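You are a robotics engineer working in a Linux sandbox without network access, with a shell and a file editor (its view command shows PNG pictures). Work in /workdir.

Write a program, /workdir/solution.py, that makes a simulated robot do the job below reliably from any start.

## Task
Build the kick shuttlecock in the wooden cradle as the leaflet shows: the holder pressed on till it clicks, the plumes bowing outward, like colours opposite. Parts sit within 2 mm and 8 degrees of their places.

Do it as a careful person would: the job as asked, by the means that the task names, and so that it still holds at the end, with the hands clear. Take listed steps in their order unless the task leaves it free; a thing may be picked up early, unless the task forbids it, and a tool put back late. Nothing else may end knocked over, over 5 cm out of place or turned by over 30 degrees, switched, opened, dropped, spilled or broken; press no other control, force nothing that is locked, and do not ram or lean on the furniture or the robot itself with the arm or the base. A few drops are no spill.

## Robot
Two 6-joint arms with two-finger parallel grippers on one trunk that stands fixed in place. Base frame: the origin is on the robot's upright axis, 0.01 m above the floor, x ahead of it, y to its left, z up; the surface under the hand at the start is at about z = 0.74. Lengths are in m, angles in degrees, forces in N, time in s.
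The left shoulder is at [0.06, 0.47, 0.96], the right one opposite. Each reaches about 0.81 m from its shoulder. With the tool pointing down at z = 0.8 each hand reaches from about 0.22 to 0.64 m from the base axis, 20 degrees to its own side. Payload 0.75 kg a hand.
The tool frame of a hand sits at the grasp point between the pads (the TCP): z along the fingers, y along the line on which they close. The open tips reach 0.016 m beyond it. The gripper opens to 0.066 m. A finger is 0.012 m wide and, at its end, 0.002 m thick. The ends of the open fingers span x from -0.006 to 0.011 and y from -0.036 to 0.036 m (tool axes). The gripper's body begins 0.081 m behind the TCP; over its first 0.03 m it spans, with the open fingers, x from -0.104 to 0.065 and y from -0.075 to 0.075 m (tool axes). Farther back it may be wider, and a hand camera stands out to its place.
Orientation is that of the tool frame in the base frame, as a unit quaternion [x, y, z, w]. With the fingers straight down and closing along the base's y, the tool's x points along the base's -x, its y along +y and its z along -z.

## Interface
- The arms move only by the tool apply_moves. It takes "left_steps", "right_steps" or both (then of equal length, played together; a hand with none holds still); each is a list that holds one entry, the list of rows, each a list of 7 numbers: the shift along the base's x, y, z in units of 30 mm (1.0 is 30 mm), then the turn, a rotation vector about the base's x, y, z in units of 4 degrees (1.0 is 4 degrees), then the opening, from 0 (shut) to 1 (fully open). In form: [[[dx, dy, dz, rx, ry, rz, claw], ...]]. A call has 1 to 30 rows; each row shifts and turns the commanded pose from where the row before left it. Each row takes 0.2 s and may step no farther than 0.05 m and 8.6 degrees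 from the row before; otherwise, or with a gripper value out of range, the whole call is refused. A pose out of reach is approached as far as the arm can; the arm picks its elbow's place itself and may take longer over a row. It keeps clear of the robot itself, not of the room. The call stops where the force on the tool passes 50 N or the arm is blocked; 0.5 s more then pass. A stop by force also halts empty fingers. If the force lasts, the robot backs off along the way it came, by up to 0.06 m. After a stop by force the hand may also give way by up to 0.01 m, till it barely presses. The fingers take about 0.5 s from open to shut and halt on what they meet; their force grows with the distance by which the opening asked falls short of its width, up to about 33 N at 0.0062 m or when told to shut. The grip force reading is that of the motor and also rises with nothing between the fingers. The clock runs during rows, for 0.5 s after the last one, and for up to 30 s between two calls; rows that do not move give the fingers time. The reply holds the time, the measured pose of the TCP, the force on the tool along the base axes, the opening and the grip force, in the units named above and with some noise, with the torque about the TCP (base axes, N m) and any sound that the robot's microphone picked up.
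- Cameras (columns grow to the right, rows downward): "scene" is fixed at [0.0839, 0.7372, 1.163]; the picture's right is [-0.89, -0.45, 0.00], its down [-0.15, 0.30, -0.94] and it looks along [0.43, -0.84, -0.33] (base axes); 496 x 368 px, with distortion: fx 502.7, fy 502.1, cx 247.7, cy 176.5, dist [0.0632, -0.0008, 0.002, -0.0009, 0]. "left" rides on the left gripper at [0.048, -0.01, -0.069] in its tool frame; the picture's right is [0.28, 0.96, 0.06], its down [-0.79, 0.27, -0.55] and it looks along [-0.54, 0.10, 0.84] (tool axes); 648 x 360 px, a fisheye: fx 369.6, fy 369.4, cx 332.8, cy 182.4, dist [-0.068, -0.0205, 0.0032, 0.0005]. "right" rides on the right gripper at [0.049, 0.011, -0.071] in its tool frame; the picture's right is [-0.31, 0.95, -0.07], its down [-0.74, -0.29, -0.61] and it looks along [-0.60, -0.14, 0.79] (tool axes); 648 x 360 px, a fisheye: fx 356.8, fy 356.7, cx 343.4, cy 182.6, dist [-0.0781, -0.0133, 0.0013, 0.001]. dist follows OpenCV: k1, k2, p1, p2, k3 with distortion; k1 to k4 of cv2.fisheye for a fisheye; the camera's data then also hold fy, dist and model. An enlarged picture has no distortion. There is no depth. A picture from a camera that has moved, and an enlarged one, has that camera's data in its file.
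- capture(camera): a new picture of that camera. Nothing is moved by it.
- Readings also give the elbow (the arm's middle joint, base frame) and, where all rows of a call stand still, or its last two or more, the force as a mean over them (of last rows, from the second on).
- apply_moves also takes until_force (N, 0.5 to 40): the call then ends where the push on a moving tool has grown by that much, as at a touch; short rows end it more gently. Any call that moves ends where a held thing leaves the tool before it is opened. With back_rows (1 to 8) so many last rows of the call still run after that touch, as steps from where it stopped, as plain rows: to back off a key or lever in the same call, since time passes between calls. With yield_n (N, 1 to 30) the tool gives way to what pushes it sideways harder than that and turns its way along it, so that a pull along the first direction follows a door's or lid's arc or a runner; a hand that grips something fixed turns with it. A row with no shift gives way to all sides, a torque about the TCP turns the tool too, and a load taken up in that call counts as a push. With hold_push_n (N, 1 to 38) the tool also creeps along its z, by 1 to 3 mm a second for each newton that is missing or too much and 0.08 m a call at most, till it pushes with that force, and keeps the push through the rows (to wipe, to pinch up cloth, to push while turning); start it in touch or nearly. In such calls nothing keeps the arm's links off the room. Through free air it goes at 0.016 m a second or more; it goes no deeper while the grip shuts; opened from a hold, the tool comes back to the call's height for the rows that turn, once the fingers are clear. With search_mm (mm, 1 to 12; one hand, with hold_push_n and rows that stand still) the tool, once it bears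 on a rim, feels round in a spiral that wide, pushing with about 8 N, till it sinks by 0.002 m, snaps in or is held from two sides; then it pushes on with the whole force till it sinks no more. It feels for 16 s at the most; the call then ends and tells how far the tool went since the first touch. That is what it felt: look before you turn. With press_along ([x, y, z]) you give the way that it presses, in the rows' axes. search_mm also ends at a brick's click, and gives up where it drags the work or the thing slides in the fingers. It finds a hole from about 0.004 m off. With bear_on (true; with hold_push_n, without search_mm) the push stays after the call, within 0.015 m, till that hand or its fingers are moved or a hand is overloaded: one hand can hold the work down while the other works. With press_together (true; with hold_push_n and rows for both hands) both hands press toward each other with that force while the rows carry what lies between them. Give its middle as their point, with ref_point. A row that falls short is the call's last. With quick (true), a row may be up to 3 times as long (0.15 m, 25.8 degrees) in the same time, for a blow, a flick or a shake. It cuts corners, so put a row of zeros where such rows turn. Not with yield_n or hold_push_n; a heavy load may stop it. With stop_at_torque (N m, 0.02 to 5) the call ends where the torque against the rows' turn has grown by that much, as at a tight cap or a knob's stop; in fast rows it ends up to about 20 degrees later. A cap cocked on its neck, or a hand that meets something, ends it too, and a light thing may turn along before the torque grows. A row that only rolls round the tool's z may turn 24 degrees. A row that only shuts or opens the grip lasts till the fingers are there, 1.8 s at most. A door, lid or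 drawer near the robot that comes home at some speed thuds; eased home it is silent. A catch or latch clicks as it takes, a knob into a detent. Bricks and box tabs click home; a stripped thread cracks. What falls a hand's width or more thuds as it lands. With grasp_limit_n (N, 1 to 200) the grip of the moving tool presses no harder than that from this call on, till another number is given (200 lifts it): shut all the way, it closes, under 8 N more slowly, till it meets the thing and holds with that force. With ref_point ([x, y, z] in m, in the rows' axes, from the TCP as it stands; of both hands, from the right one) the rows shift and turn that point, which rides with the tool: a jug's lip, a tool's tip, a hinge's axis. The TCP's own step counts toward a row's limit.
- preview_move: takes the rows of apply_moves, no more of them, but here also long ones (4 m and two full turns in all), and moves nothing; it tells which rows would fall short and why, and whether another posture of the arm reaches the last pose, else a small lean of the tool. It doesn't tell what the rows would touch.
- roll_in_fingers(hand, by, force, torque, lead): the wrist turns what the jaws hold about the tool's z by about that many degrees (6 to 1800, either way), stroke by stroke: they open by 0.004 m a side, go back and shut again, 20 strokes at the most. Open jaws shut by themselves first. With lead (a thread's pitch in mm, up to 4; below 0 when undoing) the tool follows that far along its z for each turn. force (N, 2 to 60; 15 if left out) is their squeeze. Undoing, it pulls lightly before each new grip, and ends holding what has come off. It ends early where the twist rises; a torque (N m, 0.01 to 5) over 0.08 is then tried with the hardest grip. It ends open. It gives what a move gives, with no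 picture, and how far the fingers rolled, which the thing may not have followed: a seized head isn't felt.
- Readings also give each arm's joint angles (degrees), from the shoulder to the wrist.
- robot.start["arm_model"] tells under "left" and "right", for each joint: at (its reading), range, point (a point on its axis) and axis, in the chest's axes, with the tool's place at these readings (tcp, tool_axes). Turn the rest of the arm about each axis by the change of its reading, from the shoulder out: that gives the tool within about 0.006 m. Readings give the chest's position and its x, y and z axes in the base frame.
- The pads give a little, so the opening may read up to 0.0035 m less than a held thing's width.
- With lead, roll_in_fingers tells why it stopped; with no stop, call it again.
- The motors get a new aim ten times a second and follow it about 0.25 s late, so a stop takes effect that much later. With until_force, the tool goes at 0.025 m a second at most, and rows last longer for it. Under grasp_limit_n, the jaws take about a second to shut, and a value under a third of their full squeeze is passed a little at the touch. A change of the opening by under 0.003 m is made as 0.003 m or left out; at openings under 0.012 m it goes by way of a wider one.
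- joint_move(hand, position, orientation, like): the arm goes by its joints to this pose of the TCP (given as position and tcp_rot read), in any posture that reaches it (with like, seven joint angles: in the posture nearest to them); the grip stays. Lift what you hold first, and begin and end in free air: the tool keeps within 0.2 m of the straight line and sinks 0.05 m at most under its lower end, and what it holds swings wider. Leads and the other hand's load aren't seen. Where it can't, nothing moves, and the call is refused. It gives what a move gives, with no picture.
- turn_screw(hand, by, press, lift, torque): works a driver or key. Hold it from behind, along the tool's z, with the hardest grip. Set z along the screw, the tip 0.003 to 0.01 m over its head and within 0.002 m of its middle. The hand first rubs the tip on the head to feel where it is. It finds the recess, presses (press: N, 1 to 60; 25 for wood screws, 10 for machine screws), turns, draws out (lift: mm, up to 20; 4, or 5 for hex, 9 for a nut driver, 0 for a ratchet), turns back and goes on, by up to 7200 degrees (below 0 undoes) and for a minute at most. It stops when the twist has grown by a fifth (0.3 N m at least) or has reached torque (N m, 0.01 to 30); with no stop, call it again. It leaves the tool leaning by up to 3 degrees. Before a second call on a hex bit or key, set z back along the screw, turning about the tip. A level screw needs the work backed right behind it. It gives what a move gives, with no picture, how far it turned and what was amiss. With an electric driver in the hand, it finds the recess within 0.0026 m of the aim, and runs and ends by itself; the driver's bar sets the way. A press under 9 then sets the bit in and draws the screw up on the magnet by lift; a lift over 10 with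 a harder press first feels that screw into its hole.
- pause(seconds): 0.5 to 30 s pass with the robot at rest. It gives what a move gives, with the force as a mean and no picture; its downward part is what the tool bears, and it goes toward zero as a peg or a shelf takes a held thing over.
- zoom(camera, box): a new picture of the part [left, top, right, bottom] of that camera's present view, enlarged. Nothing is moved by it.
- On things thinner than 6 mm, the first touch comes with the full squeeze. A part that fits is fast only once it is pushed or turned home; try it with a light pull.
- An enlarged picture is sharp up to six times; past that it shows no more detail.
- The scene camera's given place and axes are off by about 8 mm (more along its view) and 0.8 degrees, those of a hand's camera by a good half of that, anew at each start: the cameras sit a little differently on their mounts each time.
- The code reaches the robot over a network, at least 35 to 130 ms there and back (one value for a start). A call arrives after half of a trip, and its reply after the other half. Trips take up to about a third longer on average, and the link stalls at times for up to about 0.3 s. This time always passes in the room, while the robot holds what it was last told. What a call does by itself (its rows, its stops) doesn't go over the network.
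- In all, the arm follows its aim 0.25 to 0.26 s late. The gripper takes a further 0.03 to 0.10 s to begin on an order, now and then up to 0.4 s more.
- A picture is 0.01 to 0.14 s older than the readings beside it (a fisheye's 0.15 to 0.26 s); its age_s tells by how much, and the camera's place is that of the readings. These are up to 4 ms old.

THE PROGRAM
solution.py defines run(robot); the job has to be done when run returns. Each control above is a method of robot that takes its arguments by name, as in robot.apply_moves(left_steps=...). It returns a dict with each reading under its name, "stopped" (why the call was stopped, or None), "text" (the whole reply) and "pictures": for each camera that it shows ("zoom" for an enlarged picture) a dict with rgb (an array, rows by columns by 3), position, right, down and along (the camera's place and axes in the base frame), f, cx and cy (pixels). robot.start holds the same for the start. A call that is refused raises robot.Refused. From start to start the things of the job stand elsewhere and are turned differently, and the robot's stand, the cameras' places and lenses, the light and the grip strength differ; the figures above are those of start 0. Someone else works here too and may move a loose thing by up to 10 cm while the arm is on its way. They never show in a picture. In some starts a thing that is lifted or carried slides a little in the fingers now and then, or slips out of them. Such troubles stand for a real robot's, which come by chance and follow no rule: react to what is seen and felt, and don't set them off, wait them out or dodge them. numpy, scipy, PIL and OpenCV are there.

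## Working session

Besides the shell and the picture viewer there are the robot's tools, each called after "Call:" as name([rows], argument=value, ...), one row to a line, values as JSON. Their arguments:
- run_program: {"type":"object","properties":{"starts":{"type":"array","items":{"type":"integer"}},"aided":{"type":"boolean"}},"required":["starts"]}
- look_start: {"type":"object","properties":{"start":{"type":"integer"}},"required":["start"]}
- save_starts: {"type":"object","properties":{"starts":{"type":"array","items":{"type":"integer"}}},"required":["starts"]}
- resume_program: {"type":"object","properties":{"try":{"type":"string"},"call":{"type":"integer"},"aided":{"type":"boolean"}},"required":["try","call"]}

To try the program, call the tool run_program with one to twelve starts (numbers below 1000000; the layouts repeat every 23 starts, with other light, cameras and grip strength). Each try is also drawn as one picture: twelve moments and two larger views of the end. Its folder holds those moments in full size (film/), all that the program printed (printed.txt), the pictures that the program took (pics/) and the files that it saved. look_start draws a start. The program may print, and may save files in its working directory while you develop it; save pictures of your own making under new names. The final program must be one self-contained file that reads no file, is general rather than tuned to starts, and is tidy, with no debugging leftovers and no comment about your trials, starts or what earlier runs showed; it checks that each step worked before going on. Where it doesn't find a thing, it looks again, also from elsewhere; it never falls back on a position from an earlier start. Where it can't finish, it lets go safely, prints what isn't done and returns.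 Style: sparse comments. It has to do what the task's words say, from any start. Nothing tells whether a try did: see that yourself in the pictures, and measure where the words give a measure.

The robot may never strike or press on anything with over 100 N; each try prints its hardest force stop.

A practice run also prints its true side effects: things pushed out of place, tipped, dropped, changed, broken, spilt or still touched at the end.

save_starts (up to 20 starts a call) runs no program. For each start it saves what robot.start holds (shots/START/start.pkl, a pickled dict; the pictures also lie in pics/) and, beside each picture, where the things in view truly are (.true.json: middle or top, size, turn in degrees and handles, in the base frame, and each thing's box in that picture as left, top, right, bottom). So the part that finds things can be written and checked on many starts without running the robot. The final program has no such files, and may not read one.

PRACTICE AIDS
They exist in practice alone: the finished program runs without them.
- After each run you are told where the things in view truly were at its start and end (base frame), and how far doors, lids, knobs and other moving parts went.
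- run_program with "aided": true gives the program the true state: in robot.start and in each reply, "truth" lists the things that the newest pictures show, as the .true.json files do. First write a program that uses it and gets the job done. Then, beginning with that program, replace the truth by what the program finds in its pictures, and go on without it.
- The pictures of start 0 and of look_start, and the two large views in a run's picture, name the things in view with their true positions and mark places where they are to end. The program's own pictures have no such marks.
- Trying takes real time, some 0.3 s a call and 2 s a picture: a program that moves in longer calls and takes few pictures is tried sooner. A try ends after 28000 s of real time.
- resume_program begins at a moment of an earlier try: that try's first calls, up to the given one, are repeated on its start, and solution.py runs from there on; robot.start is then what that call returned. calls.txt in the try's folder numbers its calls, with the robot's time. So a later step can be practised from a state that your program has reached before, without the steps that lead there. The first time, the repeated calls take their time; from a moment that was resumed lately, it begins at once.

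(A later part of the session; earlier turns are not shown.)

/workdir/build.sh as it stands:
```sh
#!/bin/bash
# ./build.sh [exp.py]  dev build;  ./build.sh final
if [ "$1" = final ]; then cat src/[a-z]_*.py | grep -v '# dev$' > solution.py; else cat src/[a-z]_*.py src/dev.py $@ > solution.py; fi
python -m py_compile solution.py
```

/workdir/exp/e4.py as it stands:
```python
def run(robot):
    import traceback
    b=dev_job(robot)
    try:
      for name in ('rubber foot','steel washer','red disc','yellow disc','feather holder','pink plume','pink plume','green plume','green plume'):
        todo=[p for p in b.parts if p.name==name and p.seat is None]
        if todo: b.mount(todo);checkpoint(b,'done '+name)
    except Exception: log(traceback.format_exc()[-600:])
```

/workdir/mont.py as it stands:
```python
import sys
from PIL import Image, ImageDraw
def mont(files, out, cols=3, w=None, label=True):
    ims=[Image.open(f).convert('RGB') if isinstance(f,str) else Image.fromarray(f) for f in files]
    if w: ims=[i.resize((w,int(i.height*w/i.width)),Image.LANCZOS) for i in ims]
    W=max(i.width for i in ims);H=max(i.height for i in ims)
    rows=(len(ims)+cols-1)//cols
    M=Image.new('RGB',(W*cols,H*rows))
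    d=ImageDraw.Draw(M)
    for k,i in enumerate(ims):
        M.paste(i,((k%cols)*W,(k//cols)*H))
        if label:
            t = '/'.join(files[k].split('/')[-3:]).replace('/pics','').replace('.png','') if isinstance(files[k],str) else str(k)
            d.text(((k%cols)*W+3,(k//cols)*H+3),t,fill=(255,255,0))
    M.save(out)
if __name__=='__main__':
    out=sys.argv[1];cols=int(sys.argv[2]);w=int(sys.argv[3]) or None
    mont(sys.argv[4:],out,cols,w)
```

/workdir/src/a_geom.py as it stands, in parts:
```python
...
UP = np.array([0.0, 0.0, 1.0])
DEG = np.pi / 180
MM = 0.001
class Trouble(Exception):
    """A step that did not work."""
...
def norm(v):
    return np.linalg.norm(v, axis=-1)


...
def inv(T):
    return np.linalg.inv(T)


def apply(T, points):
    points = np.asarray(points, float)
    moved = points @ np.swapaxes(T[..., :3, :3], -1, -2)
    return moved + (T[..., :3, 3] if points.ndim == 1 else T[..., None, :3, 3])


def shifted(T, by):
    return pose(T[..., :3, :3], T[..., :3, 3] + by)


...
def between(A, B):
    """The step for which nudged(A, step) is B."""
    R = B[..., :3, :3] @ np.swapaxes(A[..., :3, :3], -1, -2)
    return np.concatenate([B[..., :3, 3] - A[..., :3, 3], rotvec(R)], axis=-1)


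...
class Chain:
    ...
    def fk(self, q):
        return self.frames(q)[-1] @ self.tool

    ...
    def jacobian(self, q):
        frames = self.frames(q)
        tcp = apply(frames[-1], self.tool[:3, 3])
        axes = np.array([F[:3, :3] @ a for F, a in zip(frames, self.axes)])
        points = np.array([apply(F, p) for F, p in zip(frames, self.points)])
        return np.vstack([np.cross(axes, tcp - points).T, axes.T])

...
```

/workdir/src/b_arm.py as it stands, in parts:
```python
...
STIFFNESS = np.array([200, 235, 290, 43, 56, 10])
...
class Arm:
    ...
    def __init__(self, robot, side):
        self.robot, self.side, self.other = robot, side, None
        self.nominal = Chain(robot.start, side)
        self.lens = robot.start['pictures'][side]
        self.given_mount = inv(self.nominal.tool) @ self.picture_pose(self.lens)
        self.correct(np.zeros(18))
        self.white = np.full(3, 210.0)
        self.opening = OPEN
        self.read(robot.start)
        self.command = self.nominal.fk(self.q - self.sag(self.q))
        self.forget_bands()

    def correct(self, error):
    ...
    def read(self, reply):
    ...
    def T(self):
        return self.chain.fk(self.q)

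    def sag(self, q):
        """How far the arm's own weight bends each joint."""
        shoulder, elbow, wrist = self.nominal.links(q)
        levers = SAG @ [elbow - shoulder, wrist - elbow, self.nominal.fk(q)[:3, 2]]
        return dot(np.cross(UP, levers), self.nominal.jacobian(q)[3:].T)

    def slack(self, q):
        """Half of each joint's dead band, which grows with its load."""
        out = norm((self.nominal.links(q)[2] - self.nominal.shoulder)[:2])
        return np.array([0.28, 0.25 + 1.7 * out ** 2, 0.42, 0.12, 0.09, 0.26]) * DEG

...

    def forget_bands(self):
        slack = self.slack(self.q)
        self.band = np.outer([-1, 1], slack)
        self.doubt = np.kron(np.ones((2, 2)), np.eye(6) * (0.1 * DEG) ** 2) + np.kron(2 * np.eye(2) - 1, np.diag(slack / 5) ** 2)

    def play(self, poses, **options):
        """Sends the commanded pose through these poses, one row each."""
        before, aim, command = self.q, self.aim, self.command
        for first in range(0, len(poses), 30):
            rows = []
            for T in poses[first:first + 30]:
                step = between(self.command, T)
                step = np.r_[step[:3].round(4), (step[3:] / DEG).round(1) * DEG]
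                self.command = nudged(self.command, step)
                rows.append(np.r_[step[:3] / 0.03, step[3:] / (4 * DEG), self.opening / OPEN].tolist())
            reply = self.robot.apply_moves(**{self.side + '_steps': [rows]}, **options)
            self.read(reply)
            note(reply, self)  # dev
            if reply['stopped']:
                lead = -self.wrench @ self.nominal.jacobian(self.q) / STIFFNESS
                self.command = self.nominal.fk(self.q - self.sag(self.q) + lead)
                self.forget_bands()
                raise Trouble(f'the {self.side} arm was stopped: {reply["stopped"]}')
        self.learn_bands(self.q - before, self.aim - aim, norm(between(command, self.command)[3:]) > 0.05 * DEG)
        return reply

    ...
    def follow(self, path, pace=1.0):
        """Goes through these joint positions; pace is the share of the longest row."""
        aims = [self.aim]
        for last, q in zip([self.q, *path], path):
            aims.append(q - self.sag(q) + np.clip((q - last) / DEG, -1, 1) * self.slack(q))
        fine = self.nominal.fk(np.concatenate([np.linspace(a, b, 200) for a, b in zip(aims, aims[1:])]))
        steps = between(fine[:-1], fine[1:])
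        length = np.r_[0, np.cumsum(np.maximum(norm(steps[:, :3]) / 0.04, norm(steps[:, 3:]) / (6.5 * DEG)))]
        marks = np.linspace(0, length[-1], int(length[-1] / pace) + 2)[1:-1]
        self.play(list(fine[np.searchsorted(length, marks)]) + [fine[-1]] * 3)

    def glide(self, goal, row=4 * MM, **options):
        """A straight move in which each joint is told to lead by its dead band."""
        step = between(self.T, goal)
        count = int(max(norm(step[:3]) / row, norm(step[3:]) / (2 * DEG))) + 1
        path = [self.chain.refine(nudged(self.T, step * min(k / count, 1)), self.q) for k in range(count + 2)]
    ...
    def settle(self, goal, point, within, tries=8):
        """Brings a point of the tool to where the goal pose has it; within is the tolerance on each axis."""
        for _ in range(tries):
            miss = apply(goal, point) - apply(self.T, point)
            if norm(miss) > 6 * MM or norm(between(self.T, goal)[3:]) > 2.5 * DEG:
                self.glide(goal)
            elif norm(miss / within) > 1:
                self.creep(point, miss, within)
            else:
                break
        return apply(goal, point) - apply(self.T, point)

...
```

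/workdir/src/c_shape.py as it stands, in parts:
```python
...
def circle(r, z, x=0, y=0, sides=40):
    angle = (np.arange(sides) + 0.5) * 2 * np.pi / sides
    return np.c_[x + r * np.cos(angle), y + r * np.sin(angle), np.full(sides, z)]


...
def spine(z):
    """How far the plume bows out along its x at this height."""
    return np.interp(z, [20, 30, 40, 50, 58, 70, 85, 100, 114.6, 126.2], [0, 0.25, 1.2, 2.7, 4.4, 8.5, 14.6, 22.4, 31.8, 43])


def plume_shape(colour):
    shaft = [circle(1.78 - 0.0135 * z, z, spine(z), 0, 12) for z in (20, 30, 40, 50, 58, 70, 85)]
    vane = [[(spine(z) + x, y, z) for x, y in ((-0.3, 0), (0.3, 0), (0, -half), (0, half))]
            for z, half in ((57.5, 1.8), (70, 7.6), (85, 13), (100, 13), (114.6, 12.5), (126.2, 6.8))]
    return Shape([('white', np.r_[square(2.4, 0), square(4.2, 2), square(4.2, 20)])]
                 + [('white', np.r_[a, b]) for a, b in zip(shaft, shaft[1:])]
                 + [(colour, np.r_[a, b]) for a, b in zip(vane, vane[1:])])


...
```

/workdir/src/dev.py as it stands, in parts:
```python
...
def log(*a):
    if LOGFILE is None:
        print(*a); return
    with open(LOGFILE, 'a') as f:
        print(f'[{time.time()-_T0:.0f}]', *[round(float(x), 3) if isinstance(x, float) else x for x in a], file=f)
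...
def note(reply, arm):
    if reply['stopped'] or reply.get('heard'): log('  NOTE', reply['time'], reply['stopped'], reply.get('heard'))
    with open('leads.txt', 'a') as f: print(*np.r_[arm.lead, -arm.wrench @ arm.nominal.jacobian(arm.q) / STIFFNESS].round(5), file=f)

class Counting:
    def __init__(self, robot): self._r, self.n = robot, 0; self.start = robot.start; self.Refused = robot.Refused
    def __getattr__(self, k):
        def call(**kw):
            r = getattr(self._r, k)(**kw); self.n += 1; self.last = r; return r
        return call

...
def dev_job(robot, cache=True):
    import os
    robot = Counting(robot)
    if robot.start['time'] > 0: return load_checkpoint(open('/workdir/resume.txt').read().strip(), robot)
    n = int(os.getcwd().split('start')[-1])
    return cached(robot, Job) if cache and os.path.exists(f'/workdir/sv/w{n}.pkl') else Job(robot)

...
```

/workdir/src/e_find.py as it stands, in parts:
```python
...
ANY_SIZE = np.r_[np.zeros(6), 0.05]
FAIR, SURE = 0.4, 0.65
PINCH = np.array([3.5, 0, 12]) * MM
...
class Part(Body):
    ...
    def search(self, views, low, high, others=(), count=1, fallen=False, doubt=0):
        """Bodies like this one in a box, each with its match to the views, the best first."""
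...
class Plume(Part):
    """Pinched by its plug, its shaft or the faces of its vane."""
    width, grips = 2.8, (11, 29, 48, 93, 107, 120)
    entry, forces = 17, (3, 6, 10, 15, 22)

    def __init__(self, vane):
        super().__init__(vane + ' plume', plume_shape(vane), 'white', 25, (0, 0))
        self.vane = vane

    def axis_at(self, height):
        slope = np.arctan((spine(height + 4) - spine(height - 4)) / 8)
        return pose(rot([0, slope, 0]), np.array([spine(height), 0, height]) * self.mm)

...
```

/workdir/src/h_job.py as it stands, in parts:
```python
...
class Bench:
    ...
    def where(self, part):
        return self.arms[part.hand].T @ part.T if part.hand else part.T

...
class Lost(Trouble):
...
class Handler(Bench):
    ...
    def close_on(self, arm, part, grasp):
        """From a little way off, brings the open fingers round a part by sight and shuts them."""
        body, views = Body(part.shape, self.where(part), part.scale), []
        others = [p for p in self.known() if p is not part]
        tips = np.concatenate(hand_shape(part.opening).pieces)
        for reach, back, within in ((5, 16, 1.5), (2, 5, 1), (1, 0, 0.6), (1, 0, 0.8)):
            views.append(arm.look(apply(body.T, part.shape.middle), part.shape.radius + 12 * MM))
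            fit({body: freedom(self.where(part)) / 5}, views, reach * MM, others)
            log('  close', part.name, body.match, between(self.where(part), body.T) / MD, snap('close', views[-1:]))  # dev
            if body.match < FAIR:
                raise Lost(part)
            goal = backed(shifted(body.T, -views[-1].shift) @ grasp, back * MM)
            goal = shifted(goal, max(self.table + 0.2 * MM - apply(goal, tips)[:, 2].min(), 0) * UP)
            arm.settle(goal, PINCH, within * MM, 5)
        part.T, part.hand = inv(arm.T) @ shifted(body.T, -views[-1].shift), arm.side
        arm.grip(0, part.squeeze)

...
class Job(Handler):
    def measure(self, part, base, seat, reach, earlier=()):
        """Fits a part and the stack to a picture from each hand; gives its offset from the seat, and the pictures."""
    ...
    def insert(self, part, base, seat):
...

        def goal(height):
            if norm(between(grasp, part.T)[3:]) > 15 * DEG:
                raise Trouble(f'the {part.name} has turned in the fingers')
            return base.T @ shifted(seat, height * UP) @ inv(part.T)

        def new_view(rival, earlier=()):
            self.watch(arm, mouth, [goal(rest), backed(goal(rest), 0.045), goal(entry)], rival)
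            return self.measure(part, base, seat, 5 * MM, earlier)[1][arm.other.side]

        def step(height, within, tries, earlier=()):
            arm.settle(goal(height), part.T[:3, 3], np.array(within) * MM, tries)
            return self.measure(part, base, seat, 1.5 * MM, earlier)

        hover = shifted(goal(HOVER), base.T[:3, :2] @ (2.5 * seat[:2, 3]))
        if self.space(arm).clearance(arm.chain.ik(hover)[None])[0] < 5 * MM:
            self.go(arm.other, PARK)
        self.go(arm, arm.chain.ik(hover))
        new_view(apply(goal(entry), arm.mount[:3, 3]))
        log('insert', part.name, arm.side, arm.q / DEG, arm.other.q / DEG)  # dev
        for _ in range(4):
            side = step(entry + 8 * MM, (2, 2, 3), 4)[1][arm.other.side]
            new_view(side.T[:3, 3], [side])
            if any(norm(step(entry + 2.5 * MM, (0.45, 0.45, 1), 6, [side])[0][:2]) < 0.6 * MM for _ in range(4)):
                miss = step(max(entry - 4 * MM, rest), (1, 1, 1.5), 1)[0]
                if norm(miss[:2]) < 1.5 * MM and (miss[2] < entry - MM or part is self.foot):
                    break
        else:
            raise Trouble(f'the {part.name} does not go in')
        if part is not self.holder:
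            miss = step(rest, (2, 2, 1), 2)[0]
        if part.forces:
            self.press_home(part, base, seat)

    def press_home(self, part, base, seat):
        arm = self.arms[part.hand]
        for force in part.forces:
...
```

Call:
run_program(starts=[1,2,8,14])

```text
start 1: the program ran to its end; ended at 261 s after 179 calls; force stops 0; side effects: kick red is still touched; picture: runs/031_start1/film.png
truly, at the start (base frame, m): rubber foot middle [0.278, -0.188, 0.763], turned -87.0 degrees; steel washer middle [0.432, -0.006, 0.768], turned -91.0 degrees; red disc middle [0.363, 0.007, 0.769], turned -102.0 degrees; yellow disc middle [0.501, -0.018, 0.769], turned 68.0 degrees; pink plume middle [0.46, 0.074, 0.754], turned 66.0 degrees; green plume middle [0.496, -0.153, 0.763], turned 50.0 degrees; pink plume middle [0.339, -0.101, 0.754], turned -174.0 degrees; green plume middle [0.576, -0.126, 0.753], turned 94.0 degrees; feather holder middle [0.272, -0.021, 0.763], turned 48.0 degrees; feather block middle [0.43, -0.223, 0.761], turned -111.0 degrees; peg board middle [0.438, -0.007, 0.762], turned -100.0 degrees; tension disc middle [0.516, 0.15, 0.77], turned 55.0 degrees; tension buffer middle [0.574, 0.108, 0.764], turned 55.0 degrees; tension disc middle [0.554, 0.203, 0.77], turned 55.0 degrees; thread guide middle [0.636, 0.064, 0.789], turned 55.0 degrees; parts board middle [0.597, 0.132, 0.763], turned -125.0 degrees
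truly, at the end (base frame, m): rubber foot middle [0.442, -0.094, 0.774], turned -152.0 degrees; steel washer middle [0.442, -0.095, 0.772], turned -162.0 degrees; red disc middle [0.443, -0.095, 0.787], turned -157.0 degrees; yellow disc middle [0.501, -0.018, 0.769], turned 68.0 degrees; pink plume middle [0.46, 0.074, 0.754], turned 66.0 degrees; green plume middle [0.496, -0.153, 0.763], turned 50.0 degrees; pink plume middle [0.339, -0.101, 0.754], turned -174.0 degrees; green plume middle [0.576, -0.126, 0.753], turned 94.0 degrees; feather holder middle [0.272, -0.021, 0.763], turned 48.0 degrees; peg board middle [0.438, -0.006, 0.762], turned -100.0 degrees; feather block middle [0.43, -0.223, 0.761], turned -111.0 degrees; tension disc middle [0.516, 0.15, 0.77], turned 55.0 degrees; tension buffer middle [0.574, 0.108, 0.764], turned 55.0 degrees; thread guide middle [0.636, 0.064, 0.789], turned 55.0 degrees; parts board middle [0.597, 0.132, 0.763], turned -125.0 degrees; brass pillar middle [0.612, 0.161, 0.773], turned 55.0 degrees

start 2: the program ran to its end; ended at 531 s after 376 calls; force stops 0; side effects: kick feather is still touched; picture: runs/031_start2/film.png
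truly, at the start (base frame, m): rubber foot middle [0.503, 0.018, 0.762], turned -94.0 degrees; steel washer middle [0.465, 0.093, 0.768], turned 125.0 degrees; red disc middle [0.398, 0.092, 0.768], turned 106.0 degrees; yellow disc middle [0.533, 0.095, 0.768], turned 99.0 degrees; pink plume middle [0.586, -0.189, 0.755], turned 61.0 degrees; green plume middle [0.265, -0.129, 0.755], turned 133.0 degrees; pink plume middle [0.34, 0.03, 0.755], turned -150.0 degrees; green plume middle [0.49, -0.072, 0.755], turned 81.0 degrees; feather holder middle [0.3, 0.106, 0.762], turned 52.0 degrees; feather block middle [0.398, -0.156, 0.76], turned -98.0 degrees; peg board middle [0.471, 0.093, 0.761], turned -89.0 degrees; tension disc middle [0.567, 0.215, 0.769], turned 95.0 degrees; tension disc middle [0.562, 0.276, 0.769], turned 95.0 degrees; tension buffer middle [0.634, 0.221, 0.764], turned 95.0 degrees; brass pillar middle [0.629, 0.282, 0.773], turned 95.0 degrees; parts board middle [0.636, 0.252, 0.762], turned -85.0 degrees
truly, at the end (base frame, m): rubber foot middle [0.438, -0.016, 0.774], turned -112.0 degrees; steel washer middle [0.439, -0.016, 0.772], turned 121.0 degrees; red disc middle [0.438, -0.016, 0.775], turned 54.0 degrees; yellow disc middle [0.439, -0.016, 0.777], turned 33.0 degrees; pink plume middle [0.586, -0.189, 0.755], turned 61.0 degrees; green plume middle [0.265, -0.129, 0.755], turned 133.0 degrees; pink plume middle [0.444, 0.007, 0.848], turned 82.0 degrees; green plume middle [0.49, -0.072, 0.755], turned 81.0 degrees; feather holder middle [0.439, -0.017, 0.79], turned -8.0 degrees; feather block middle [0.398, -0.156, 0.76], turned -98.0 degrees; peg board middle [0.473, 0.093, 0.761], turned -89.0 degrees; tension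 disc middle [0.567, 0.215, 0.769], turned 95.0 degrees; tension buffer middle [0.634, 0.221, 0.764], turned 95.0 degrees; tension disc middle [0.562, 0.276, 0.769], turned 95.0 degrees; folded red t-shirt middle [0.489, -0.424, 0.781], turned -96.0 degrees; folded red t-shirt middle [0.492, -0.421, 0.76], turned -99.0 degrees

start 8: the program ran to its end; ended at 401 s after 263 calls; force stops 0; side effects: none; picture: runs/031_start8/film.png
truly, at the start (base frame, m): rubber foot middle [0.406, 0.32, 0.759], turned 67.0 degrees; steel washer middle [0.428, 0.228, 0.765], turned -50.0 degrees; red disc middle [0.494, 0.254, 0.766], turned 96.0 degrees; yellow disc middle [0.36, 0.202, 0.766], turned 117.0 degrees; pink plume middle [0.484, -0.082, 0.739], turned 75.0 degrees; green plume middle [0.322, -0.049, 0.747], turned 172.0 degrees; pink plume middle [0.631, 0.135, 0.751], turned 129.0 degrees; green plume middle [0.59, 0.089, 0.751], turned -77.0 degrees; feather holder middle [0.319, 0.085, 0.759], turned -37.0 degrees; feather block middle [0.508, 0.007, 0.776], turned -91.0 degrees; peg board middle [0.432, 0.23, 0.758], turned -69.0 degrees; tension disc middle [0.61, 0.373, 0.765], turned 126.0 degrees; folded red t-shirt middle [0.593, -0.279, 0.777], turned -90.0 degrees; tension disc middle [0.646, 0.323, 0.765], turned 126.0 degrees; folded red t-shirt middle [0.596, -0.275, 0.756], turned -93.0 degrees; brass pillar middle [0.664, 0.412, 0.769], turned 126.0 degrees
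truly, at the end (base frame, m): rubber foot middle [0.501, 0.122, 0.771], turned -51.0 degrees; steel washer middle [0.501, 0.123, 0.769], turned -154.0 degrees; red disc middle [0.501, 0.123, 0.771], turned 31.0 degrees; yellow disc middle [0.501, 0.122, 0.774], turned 162.0 degrees; pink plume middle [0.484, -0.082, 0.739], turned 75.0 degrees; green plume middle [0.322, -0.049, 0.747], turned 172.0 degrees; pink plume middle [0.631, 0.135, 0.751], turned 129.0 degrees; green plume middle [0.59, 0.089, 0.751], turned -77.0 degrees; feather holder middle [0.501, 0.122, 0.789], turned -91.0 degrees; tension disc middle [0.646, 0.323, 0.765], turned 126.0 degrees; tension disc middle [0.61, 0.373, 0.765], turned 126.0 degrees; tension buffer middle [0.7, 0.362, 0.76], turned 126.0 degrees; feather block middle [0.508, 0.007, 0.776], turned -91.0 degrees; peg board middle [0.432, 0.231, 0.758], turned -69.0 degrees; parts board middle [0.686, 0.39, 0.758], turned -54.0 degrees; brass pillar middle [0.664, 0.412, 0.769], turned 126.0 degrees

start 14: the program ran to its end; ended at 665 s after 460 calls; force stops 0; side effects: kick feather is still touched; picture: runs/031_start14/film.png
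truly, at the start (base frame, m): rubber foot middle [0.362, 0.102, 0.769], turned -118.0 degrees; steel washer middle [0.542, 0.052, 0.775], turned -82.0 degrees; red disc middle [0.47, 0.059, 0.776], turned 93.0 degrees; yellow disc middle [0.613, 0.042, 0.776], turned 73.0 degrees; pink plume middle [0.647, -0.213, 0.759], turned 109.0 degrees; green plume middle [0.425, -0.074, 0.759], turned -41.0 degrees; pink plume middle [0.434, -0.249, 0.759], turned 47.0 degrees; green plume middle [0.655, -0.1, 0.759], turned 86.0 degrees; feather holder middle [0.284, -0.216, 0.769], turned -138.0 degrees; feather block middle [0.501, -0.21, 0.767], turned -94.0 degrees; peg board middle [0.547, 0.051, 0.768], turned -97.0 degrees; tension disc middle [0.534, 0.179, 0.777], turned 70.0 degrees; tension disc middle [0.556, 0.241, 0.777], turned 70.0 degrees; tension buffer middle [0.601, 0.155, 0.77], turned 70.0 degrees; folded red t-shirt middle [0.558, -0.485, 0.787], turned -93.0 degrees; folded red t-shirt middle [0.561, -0.481, 0.766], turned -95.0 degrees
truly, at the end (base frame, m): rubber foot middle [0.484, -0.079, 0.781], turned -163.0 degrees; steel washer middle [0.485, -0.079, 0.779], turned -141.0 degrees; red disc middle [0.485, -0.08, 0.781], turned 116.0 degrees; yellow disc middle [0.485, -0.079, 0.784], turned 73.0 degrees; pink plume middle [0.647, -0.213, 0.759], turned 109.0 degrees; green plume middle [0.425, -0.074, 0.759], turned -41.0 degrees; pink plume middle [0.485, -0.052, 0.86], turned 87.0 degrees; green plume middle [0.655, -0.1, 0.759], turned 86.0 degrees; feather holder middle [0.484, -0.079, 0.798], turned -3.0 degrees; peg board middle [0.546, 0.055, 0.768], turned -97.0 degrees; feather block middle [0.501, -0.21, 0.767], turned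 -94.0 degrees; tension disc middle [0.534, 0.179, 0.777], turned 70.0 degrees; tension buffer middle [0.601, 0.155, 0.77], turned 70.0 degrees; thread guide middle [0.674, 0.129, 0.795], turned 70.0 degrees; parts board middle [0.617, 0.184, 0.769], turned -110.0 degrees; tension disc middle [0.556, 0.241, 0.777], turned 70.0 degrees
```

```bash
cd /workdir; for n in 1 8; do echo == $n; grep -vE "^ +(File|~|b\.|self\.|raise|return|if )" runs/031_start$n/log.txt | tail -12 | cut -c1-150; done; for n in 2 14; do echo == $n; grep -vE "^ +(File|~|b\.|self\.|raise|return|if )" runs/031_start$n/log.txt | sed -n '/done feather/,$p' | grep -v close| cut -c1-150 | head -48; done
```

```text
== 1
[295]   path left 22 0.835 [20. 20.]
[311]   refit red disc 0.818 1 [ 0.5  0.3 -0.6  0.1  0.4  0.2  0.1  0.   0.1] #42
[311]     off [-0.39  0.27 21.24 -4.03  5.92 -0.16] [ 6.3  5.8 -1.7] [ 0.03 -0.2   1.42]
[323]   refit red disc 0.827 1 [ 0.4  0.3 -0.5  0.   0.3  0.1  0.1  0.2  0. ] #43
[323]     off [-0.38  0.06 16.46 -0.14  0.34  0.23] [ 1.7  4.3 -3.4] [ 0.23 -0.16  1.24]
[329]   refit red disc 0.835 1 [ 0.1  0.7  0.5  0.1  0.1 -0.1] #44
[329]     off [ 0.73 -0.34 12.22 -3.06  4.49  0.14] [1.3 1.6 2.4] [ 0.04 -0.08  1.39]
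[329] ount(todo);checkpoint(b,'done '+name)
    miss = step(rest, (2, 2, 1), 2)[0]
    arm.settle(goal(height), part.T[:3, 3], np.array(within) * MM, tries)
<run_path>.Trouble: the red disc has turned in the fingers

== 8
[550]   refit feather holder 0.671 1 [ 0.5 -0.3 -0.5 -0.4 -0.2 -0.1] #61
[550]     off [-0.23  0.2  -0.24  1.01  1.23  0.25] [-3.3  2.3  0.7] [-0.39  0.57 17.18]
[559]   refit feather holder 0.695 1 [ 0.2 -0.3 -0.8 -0.7 -0.3 -0.2] #62
[559]     off [-0.12  0.18 -0.18  0.44  0.4   0.28]
[559] placed feather holder [-0.12  0.18 -0.18  0.44  0.4   0.28]
[559] CHECKPOINT 258 done feather holder
[560]   direct [0.32 1.68]
[560] pick pink plume left 2.298 [18.84  0.   93.42] [ 0.38 -0.38 -0.84] [  23.24   59.16   55.19   24.12   35.63 -102.21]
[569]   close pink plume 0.398 [ 0.85 -0.68 -2.13 -1.03 -3.99  0.52] #63
[569] Traceback (most recent call last):
<run_path>.Lost: the pink plume is not where it was

== 2
[705] CHECKPOINT 304 done feather holder
[706]   direct [0.36 0.38]
[707] pick pink plume left 0.821 [ 2.23  0.   44.53] [ 0.59 -0.   -0.81] [ 68.37  44.48  87.18 -49.37  43.75  48.3 ]
[708]   path right 59 -5.123 [20. 20.]
[734]   refit pink plume 0.502 45 [-0. -0.  0.] #81
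[734]   hold 1.7 [-1.75  3.25  6.63 -4.93 -4.02  2.14] pinch [ 5.17  8.98 48.94]
[734]   direct or taken 0.134 2.393
[734] CHECKPOINT 322 held pink plume
[756]   refit pink plume 0.808 19 [ 0.1  1.1 -0.2 -0.2  1.   0.1] #82
[756]     off [-6.31 20.74 36.71  1.42 -3.03  7.53] [ 2.  -6.7 -3.3] [ 1.59 -1.15 45.45]
[756] insert pink plume left [ 67.66  40.71  89.48 -86.    51.42 -48.33] [ 31.95  42.58  72.59  48.52  63.18 -91.72]
[765]   refit pink plume 0.818 1 [ 0.6 -0.3 -0.8  0.1  0.1  0.8] #83
[765]     off [-0.48 -1.07 24.52 -0.04  0.61  0.46] [-1.4  0.2 -1.6] [ 2.56 -0.59 44.94]
[779]   refit pink plume 0.847 1 [ 0.1  0.2  0.7  0.6 -0.3 -0.8  0.3  0.4 -0.2] #84
[779]     off [-0.26 -1.82 24.94 -0.28  0.74  1.  ] [-1.4  0.2 -1.6] [ 2.63 -0.57 44.91]
[784]   refit pink plume 0.847 1 [ 0.1  0.1  0.7  0.7 -0.4 -1.2  0.2  0.3 -0.1] #85
[784]     off [-0.27 -0.05 18.36 -0.31  0.31  0.36] [0.  2.3 0.4] [ 2.55 -0.59 44.84]
[791]   refit pink plume 0.827 1 [ 0.3 -0.1  0.7 -0.1  0.   0.1] #86
[791]     off [ 1.24  0.35 13.62 -0.45 -1.17  0.14] [ 0.9 -0.2  2.2] [ 2.68 -0.63 44.34]
[817]   refit pink plume 0.832 1 [ 0.5 -0.3 -0.  -0.3 -0.2  0.4] #87
[817]     off [0.8  0.57 2.28 0.22 0.32 0.2 ] [-3.8  6.6  4. ] [ 2.56 -0.76 44.48]
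[843]   pressed 3 [-3.2  5.7  9.1] [428.61  -3.82 834.53]
[872]   refit pink plume 0.827 1 [-0.2 -0.3  0.8 -0.4 -0.2  0.5] #88
[872]     off [ 0.89  0.69  2.22  0.55 -0.03  0.2 ] [-2.1  3.7  4.7] [ 2.83 -0.97 44.28]
[905]   pressed 6 [-3.9  6.6 11.4] [428.71  -4.   834.4 ]
[937]   refit pink plume 0.819 1 [ 0.  -0.3  0.5 -0.4 -0.2  0.4] #89
[937]     off [ 0.9   0.73  2.21 -0.31 -0.65  0.26] [-0.6  4.2  3.1] [ 2.77 -0.99 44.4 ]
[978]   pressed 10 [-4.7  7.2 15.2] [429.    -4.27 834.49]
[1012]   refit pink plume 0.827 1 [ 0.2 -0.2  0.3 -0.5 -0.1  0.4] #90
[1012]     off [0.99 0.85 2.11 0.3  0.06 0.1 ] [-3.1  3.   5. ] [ 2.56 -1.07 44.44]
[1055]   pressed 15 [-4.8  8.6 21.5] [429.02  -4.34 834.36]
[1089]   refit pink plume 0.828 1 [-0.3 -0.2  1.  -0.4 -0.1  0.3] #91
[1089]     off [ 0.77  0.38  2.34 -2.05 -1.16  0.14] [-0.8  2.1  3.1] [ 2.89 -0.97 44.22]
[1140]   pressed 22 [-5.7  8.  29.9] [429.12  -4.34 834.06]
[1181]   refit pink plume 0.827 1 [-0.  -0.4  0.7 -0.4 -0.3  0.4] #92
[1181]     off [ 0.77  0.42  2.31 -2.37 -0.48  0.  ] [0.2 0.4 2.5] [ 2.88 -1.04 44.19]
[1181] Traceback (most recent call last):
<run_path>.Trouble: the pink plume does not go home

== 14
[1013] CHECKPOINT 382 done feather holder
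[1014]   direct [1.06 0.35]
[1015] pick pink plume right 0.644 [ 2.39  0.   47.74] [ 0.    0.69 -0.72] [ 11.15  32.79 116.37  69.86  47.52 -35.74]
[1046]   refit pink plume 0.858 1 [-0.  0. -0.] #91
[1046]   hold 2.2 [-0.12 -0.73 -1.59 -1.2  -3.52 -2.25] pinch [ 6.38 -1.24 46.81]
[1047]   direct or taken 0.171 3.552
[1047] CHECKPOINT 401 held pink plume
[1068]   refit pink plume 0.75 3 [ 0.3  0.3 -0.7  0.5  0.1  0.5] #92
[1068]     off [  1.01 -18.24  35.19   3.67  -0.84   0.18] [-5.5 -3.3  0.9] [ 2.79  0.06 47.32]
[1068] insert pink plume right [  30.81   37.9    84.74   72.65   45.73 -103.25] [ 72.09  52.05  75.01 -91.98  51.19 -15.59]
[1075]   refit pink plume 0.808 1 [ 0.3  0.2 -0.8  0.3  0.7  0.2] #93
[1075]     off [-0.78  0.73 23.97  0.28 -0.65 -1.12] [ 2.1  0.6 -3.2] [ 2.51 -0.25 47.39]
[1075]   path left 18 4.0 [20. 20.]
[1099]   refit pink plume 0.791 1 [ 0.4  0.2 -0.8 -0.2  0.6 -0.4  0.2  0.6  0.3] #94
[1099]     off [-0.68  0.69 23.89  0.1  -0.68 -1.53] [ 2.1  0.6 -3.2] [ 2.54 -0.18 47.53]
[1106]   refit pink plume 0.784 1 [ 0.3  0.3 -0.8  0.4  0.6 -0.6  0.2  0.2  0.4] #95
[1106]     off [-0.18 -0.23 18.8  -0.84  0.3  -1.59] [ 0.3  1.1 -0.2] [ 2.62 -0.05 47.51]
[1109]   refit pink plume 0.783 1 [ 0.3  0.5 -0.6  0.   0.1  0.4] #96
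[1109]     off [ 0.32  0.44 13.08  0.31  0.59 -3.85] [0.5 0.1 1.8] [ 1.88 -0.11 47.38]
[1131]   refit pink plume 0.793 1 [ 0.2 -0.  -0.7  0.1 -0.4  0.2] #97
[1131]     off [-0.59 -1.42  3.09 -3.91  1.33 -0.58] [1.2 0.4 6.7] [ 2.29 -0.08 47.62]
[1153]   pressed 3 [ 0.4 -0.6  9.8] [485.71 -77.15 854.18]
[1177]   refit pink plume 0.783 1 [ 0.2  0.3 -0.5  0.1  0.8  0.6] #98
[1177]     off [-0.02  0.22  2.82 -0.29 -0.37 -1.2 ] [ 0.4 -0.8  7.4] [ 1.88 -0.1  47.34]
[1206]   pressed 6 [-2.1 -1.2 12.3] [485.41 -76.85 854.18]
[1232]   refit pink plume 0.788 1 [ 0.3  0.1 -0.8  0.5  0.7  0.3] #99
[1232]     off [-0.36 -0.54  2.82  0.94 -0.25 -0.88] [ 2.  -0.3  4.6] [ 0.92  0.49 47.51]
[1265]   pressed 10 [-4.6 -3.3 17.3] [485.33 -76.65 854.1 ]
[1292]   refit pink plume 0.779 1 [ 0.2  0.3 -0.6  0.4  1.1  0.3] #100
[1292]     off [-0.15 -0.    2.76  0.71 -0.07 -1.22] [-0.5 -0.8  6.3] [ 1.81  0.05 47.35]
[1327]   pressed 15 [ 0.2 -0.7 21.6] [485.44 -76.45 854.12]
[1357]   refit pink plume 0.785 1 [ 0.3  0.3 -0.8  0.5  1.   0.3] #101
[1357]     off [-0.29 -0.2   2.79  1.13  0.07 -1.18] [-2.  -0.6  5.1] [ 1.35  0.29 47.36]
[1402]   pressed 22 [-5.1 -2.1 27.8] [484.87 -76.96 852.66]
[1442]   refit pink plume 0.796 1 [ 0.3  0.  -0.9  0.5  0.8  0.4] #102
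[1442]     off [-0.22 -0.17  2.88  1.68 -0.08 -0.82] [-0.2 -0.5  3.6] [ 0.83  0.55 45.55]
[1442] Traceback (most recent call last):
<run_path>.Trouble: the pink plume does not go home
```

```bash
cd /workdir; python mont.py /tmp/a.png 4 400 runs/031_start8/s063.jpg runs/031_start2/s080.jpg runs/031_start2/s081.jpg runs/031_start14/s091.jpg; python - <<'E'
import cv2,numpy as np
a=cv2.imread('/tmp/a.png');r=np.hstack([cv2.imread('/workdir/runs/031_start2/s087.jpg'),cv2.imread('/workdir/runs/031_start14/s096.jpg')])
cv2.imwrite('/tmp/m.png',np.vstack([a[:,:1600],r]))
E
grep -E "off|placed" runs/031_start1/log.txt | tail -12 | cut -c1-90; for n in 2 8 14; do grep -E "CHECK" runs/031_start$n/log.txt | awk '{printf "%s %s; ", $1,$3}'; echo; done; sed -n '350,364p' runs/031_start2/calls.txt | tr '\n' ';'
```

```text
[199]     off [-0.6  -0.28  6.42 -0.04 -0.13 -0.12] [-5.9 -4.8  1.9] [ 1.64  1.41 -0.2 ]
[206]     off [ 0.03 -0.49  0.12 -0.2   0.12  0.  ]
[206] placed steel washer [ 0.03 -0.49  0.12 -0.2   0.12  0.  ]
[252]     off [-1.89  0.86 34.53 -0.26 -0.05  0.11] [-5.7 -5.   1.7] [-0.12 -0.05  1.69]
[262]     off [-0.73 -1.34 16.75 -0.39  0.39  0.07] [ 5.9  5.7 -3.5] [ 0.07 -0.29  1.51]
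[279]     off [-0.73 -1.36 16.67 -0.37  0.45  0.07] [ 5.9  5.7 -3.5] [ 0.08 -0.28  1.59]
[283]     off [ 0.49 -0.07 17.01  0.05  0.14  0.11] [0.3 0.2 0.1] [-0.04 -0.23  1.64]
[289]     off [ 1.64  1.01 12.89 -3.    4.73  0.01] [1.4 0.4 2.1] [-0.12 -0.23  1.72]
[294]     off [-0.03  0.16 21.16 -4.08  5.78 -0.15] [ 6.3  5.8 -1.7] [-0.36 -0.19  1.48]
[311]     off [-0.39  0.27 21.24 -4.03  5.92 -0.16] [ 6.3  5.8 -1.7] [ 0.03 -0.2   1.42]
[323]     off [-0.38  0.06 16.46 -0.14  0.34  0.23] [ 1.7  4.3 -3.4] [ 0.23 -0.16  1.24]
[329]     off [ 0.73 -0.34 12.22 -3.06  4.49  0.14] [1.3 1.6 2.4] [ 0.04 -0.08  1.39]
[21] 15; [128] 70; [154] 85; [252] 136; [278] 151; [353] 181; [380] 198; [503] 257; [524] 271; [705] 304; [734] 322; 
[22] 17; [94] 63; [118] 82; [191] 115; [222] 137; [284] 166; [308] 181; [369] 211; [388] 225; [559] 258; 
[23] 20; [125] 85; [147] 99; [238] 137; [275] 164; [353] 206; [378] 220; [450] 254; [475] 269; [1013] 382; [1047] 401; 
350 501.2 s apply_moves;351 501.3 s zoom;352 501.4 s zoom;353 503.0 s apply_moves;354 505.1 s apply_moves;355 506.5 s apply_moves;356 507.7 s apply_moves;357 507.8 s zoom;358 507.9 s zoom;359 509.5 s apply_moves;360 511.9 s apply_moves;361 513.5 s apply_moves;362 514.7 s apply_moves;363 514.8 s zoom;364 514.9 s zoom;
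```

View /tmp/m.png

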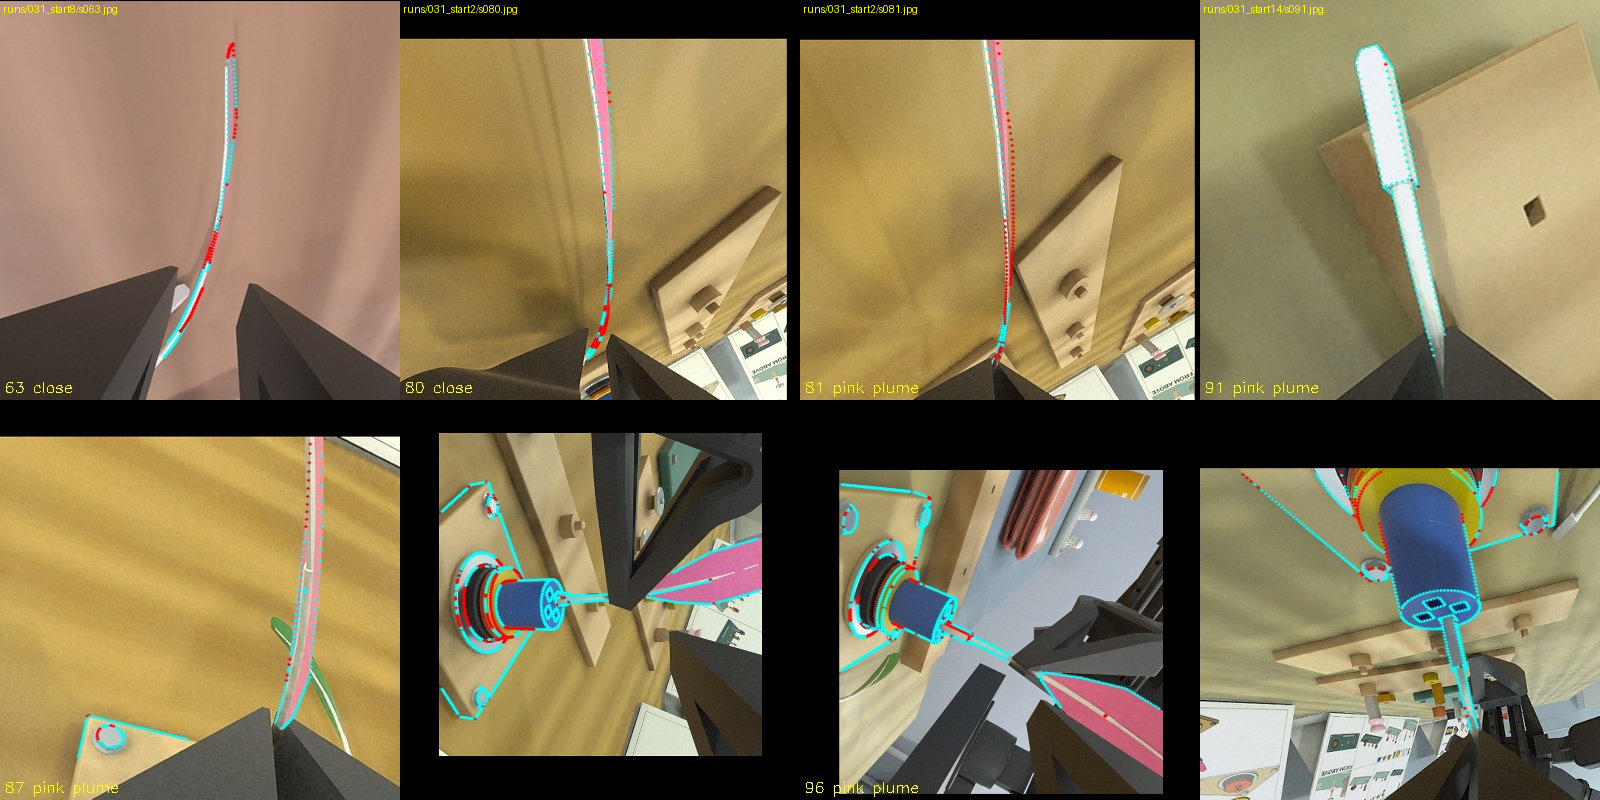

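```bash
cd /workdir
cat > offs.py <<'E'
import sys,re
for d in sys.argv[1:]:
    o=[]
    for l in open(d+'/log.txt'):
        if ' insert ' in l: o.append('\n  '+l.split()[0]+l.split()[2][:3]+l.split()[4][0].upper())
        m=re.search(r' off \[(.*?)\]',l)
        if m:
            v=[float(x) for x in m[1].split()]
            if v[2]<30: o.append(f'{(v[0]**2+v[1]**2)**.5:.1f}@{v[2]:.0f}')
        if 'pressed' in l: o.append('P'+l.split()[2])
        if 'NOTE' in l or 'TROUBLE' in l or 'Error' in l: o.append('<'+l.strip()[:110]+'>')
        if 'handover' in l: o.append('H')
    print(d,*o)
E
python offs.py runs/031_start*; python - <<'E'
import numpy as np,glob
np.set_printoptions(precision=2,suppress=True)
for f in glob.glob('/workdir/runs/031_*/leads.txt'):
    a=np.degrees(np.loadtxt(f));print((a[:,6:]-a[:,:6]).std(0),a[:,:6].std(0),np.array([np.polyfit(a[:,6+i],a[:,i],1)[0] for i in range(6)]))
E
```

```text
runs/031_start1 
  [37]rubR 0.9@12 0.5@12 1.5@6 0.6@6 3.5@3 1.6@8 1.3@8 0.4@6 0.4@2 0.9@2 P22 0.9@-0 0.7@0 
  [161]steR 4.4@22 4.3@22 0.1@19 0.4@8 0.7@6 0.5@0 
  [252]redR 1.5@17 1.5@17 0.5@17 1.9@13 0.2@21 0.5@21 0.4@16 0.8@12
runs/031_start14 
  [35]rubR 0.8@12 0.8@12 0.1@6 1.6@2 1.2@9 1.4@9 0.2@7 1.5@1 1.4@10 1.2@10 0.4@5 1.1@1 1.1@1 P22 1.5@0 0.8@0 
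  [164]steL 1.2@28 1.1@28 0.7@19 0.3@19 0.6@13 0.7@7 1.1@0 
  [290]redR 0.5@19 0.5@19 0.8@18 0.5@18 0.7@12 0.5@7 0.3@0 
  [394]yelL 1.5@18 0.6@19 2.6@14 0.4@14 0.7@6 0.6@6 0.5@0 
  [518]feaR 4.1@19 5.1@19 0.3@9 0.9@9 1.0@16 0.7@16 0.7@12 0.6@12 0.6@12 0.3@12 1.0@8 0.6@16 0.4@16 1.4@10 0.7@10 0.2@11 0.5@7 P16 0.4@4 <[970]   NOTE 524.6 None snap> P24 0.2@-0 0.4@-0 
  [1068]pinR 1.1@24 1.0@24 0.3@19 0.5@13 1.5@3 P3 0.2@3 P6 0.6@3 P10 0.1@3 P15 0.4@3 P22 0.3@3
runs/031_start2 
  [30]rubL 0.5@11 0.4@11 0.3@5 1.7@2 1.2@10 1.0@10 0.4@6 0.5@0 0.2@-0 P22 1.0@0 0.6@2 
  [165]steL 1.3@23 1.5@23 0.2@17 1.7@15 0.4@22 0.3@22 0.7@19 0.1@18 0.3@13 0.4@6 0.6@1 
  [293]redL 1.6@23 1.4@23 0.4@16 0.5@8 0.9@6 0.3@0 
  [394]yelL 1.3@18 1.4@18 0.6@13 0.7@13 0.5@13 1.1@11 0.4@18 1.3@18 0.4@14 0.5@7 0.4@7 0.3@-0 
  [553]feaL 0.3@16 0.3@16 0.3@10 0.2@6 <[654]   NOTE 415.4 None snap> P16 0.3@-1 0.1@-0 
  [756]pinL 1.2@25 1.8@25 0.3@18 1.3@14 1.0@2 P3 1.1@2 P6 1.2@2 P10 1.3@2 P15 0.9@2 P22 0.9@2
runs/031_start8 
  [36]rubL 1.8@13 1.9@13 0.6@7 0.8@3 0.4@3 P22 0.7@2 P32 0.5@0 0.7@0 
  [140]steL 1.1@28 1.1@28 0.5@19 1.4@15 1.0@5 0.5@0 
  [236]redL 0.7@22 0.7@22 0.4@17 0.6@10 0.7@5 0.6@0 
  [324]yelL 1.3@20 1.0@20 0.5@13 0.9@7 0.3@6 0.4@1 
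  [424]feaL 1.7@17 1.7@17 0.3@10 0.2@6 <[526]   NOTE 376.6 None snap> P16 0.3@-0 0.2@-0
[0.31 0.56 0.34 0.32 1.15 0.28] [0.31 0.68 0.42 0.21 0.29 0.35] [ 0.52  1.01  0.77 -0.02  0.07  0.7 ]
[0.24 0.54 0.27 0.37 0.95 0.33] [0.22 0.77 0.46 0.43 0.31 0.33] [0.36 1.06 1.11 0.59 0.12 0.5 ]
[0.23 0.57 0.25 0.36 1.06 0.31] [0.21 0.76 0.48 0.34 0.36 0.3 ] [0.26 1.04 1.28 0.44 0.11 0.49]
[0.22 0.58 0.26 0.25 1.11 0.26] [0.22 0.76 0.44 0.19 0.26 0.31] [0.45 1.07 1.06 0.06 0.05 0.64]
```

```bash
cd /workdir; cat > ed.py <<'E'
def sub(f,a,b,n=1):
    f=__import__('glob').glob(f'/workdir/src/{f}*')[0];s=open(f).read(); assert a in s,(f,a); open(f,'w').write(s.replace(a,b) if n==0 else s.replace(a,b,n))
def cut(f,a,z,b):
    f=__import__('glob').glob(f'/workdir/src/{f}*')[0];s=open(f).read(); i=s.index(a);j=s.index(z,i) if z else len(s); open(f,'w').write(s[:i]+b+s[j:])
E
python - <<'E'
from ed import *
sub('c_',"shaft = [circle(1.78 - 0.0135 * z, z, spine(z), 0, 12) for z in (20, 30, 40, 50, 58, 70, 85)]","shaft = [circle(1.78 - 0.0135 * z, z, spine(z), 0, 12) for z in (20, 30, 40, 50, 58, 70, 85)]")
sub('e_',"    entry, forces = 17, (3, 6, 10, 15, 22)\n","    entry = 14\n")
sub('e_',"FAIR, SURE = 0.4, 0.65","FAINT, FAIR, SURE = 0.28, 0.4, 0.65")
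sub('h_',"            if body.match < FAIR:\n                raise Lost(part)","            if body.match < FAINT:\n                raise Lost(part)")
sub('b_',"""                lead = -self.wrench @ self.nominal.jacobian(self.q) / STIFFNESS
                self.command = self.nominal.fk(self.q - self.sag(self.q) + lead)
                self.forget_bands()
""","""                self.anchor(-self.wrench @ self.nominal.jacobian(self.q) / STIFFNESS * [0.5, 1, 1, 0, 0, 0])
                self.adrift[:] = True
""")
sub('b_',"""        self.command = self.nominal.fk(self.q - self.sag(self.q))
        self.forget_bands()
""","""        self.anchor(0)
        self.adrift = np.zeros(6, bool)
""")
sub('b_',"""    def forget_bands(self):
""","""    def anchor(self, lead):
        \"\"\"Works out the commanded pose, which the robot does not tell.\"\"\"
        self.command = self.nominal.fk(self.q - self.sag(self.q) + lead)
        self.forget_bands()

    def forget_bands(self):
""")
sub('b_',"""        self.play(list(fine[np.searchsorted(length, marks)]) + [fine[-1]] * 3)
""","""        self.play(list(fine[np.searchsorted(length, marks)]) + [fine[-1]] * 3)
        known = self.adrift & (np.abs(q - last) > 3 * DEG)
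        if known.any():
            self.anchor(np.where(known, np.sign(q - last) * self.slack(q), self.lead))
            self.adrift &= ~known
""")
sub('b_',"if norm(miss) > 6 * MM or","if norm(miss) > 9 * MM or")
cut('h_',"        def goal(height):","        def new_view","""        def goal(height):
            return base.T @ shifted(seat, height * UP) @ inv(part.T)

""")
cut('h_',"        def step(height, within","        hover = ","""        def step(height, within, tries, earlier=()):
            target = goal(height)
            if height < entry:
                target = shifted(arm.T, apply(target, part.T[:3, 3]) - self.where(part)[:3, 3])
            elif norm(between(grasp, part.T)[3:]) > 20 * DEG:
                raise Trouble(f'the {part.name} has turned in the fingers')
            arm.settle(target, part.T[:3, 3], np.array(within) * MM, tries)
            return self.measure(part, base, seat, 1.5 * MM, earlier)

""")
cut('h_',"        for _ in range(4):\n            side =","        if part.forces:","""        for _ in range(4):
            side = step(entry + 8 * MM, (2, 2, 3), 4)[1][arm.other.side]
            new_view(side.T[:3, 3], [side])
            if any(norm(step(entry + 2.5 * MM, (0.45, 0.45, 1), 6, [side])[0][:2]) < 0.6 * MM for _ in range(4)) and enters():
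                break
        else:
            raise Trouble(f'the {part.name} does not go in')
""")
sub('h_',"        hover = shifted","""        def enters():
            for _ in range(2):
                miss = step(max(entry - 4 * MM, 0), (1, 1, 1.5), 1)[0]
                if miss[2] < entry - min(entry / 5, 2 * MM) and norm(miss[:2]) < 2.2 * MM:
                    return True
                if norm(miss[:2]) > 1.5 * MM:
                    break
            return norm(miss[:2]) < 0.8 * MM and bool(part.forces)

        hover = shifted""")
sub('h_',"""            self.press_home(part, base, seat)
""","""            self.press_home(part, base, seat)
        else:
            arm.glide(shifted(arm.T, apply(goal(rest), part.T[:3, 3]) - self.where(part)[:3, 3]))
""")
sub('dev',"            r = getattr(self._r, k)(**kw); self.n += 1; self.last = r; return r","""            t = time.time(); r = getattr(self._r, k)(**kw); self.n += 1; self.last = r
            with open('times.txt', 'a') as f: print(self.n, k, round(t - _T0, 1), round(time.time() - t, 1), r.get('time'), round(time.process_time(), 1), file=f)
            if time.time() - _T0 > LIMIT: raise KeyError('dev time limit')
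            return r""")
sub('dev',"class Counting:","LIMIT = 2100\nclass Counting:")
sub('dev',"    with open('leads.txt', 'a') as f: print(*np.r_[arm.lead, -arm.wrench @ arm.nominal.jacobian(arm.q) / STIFFNESS].round(5), file=f)\n","")
E
./build.sh exp/e4.py
```

```text
(no output)
```

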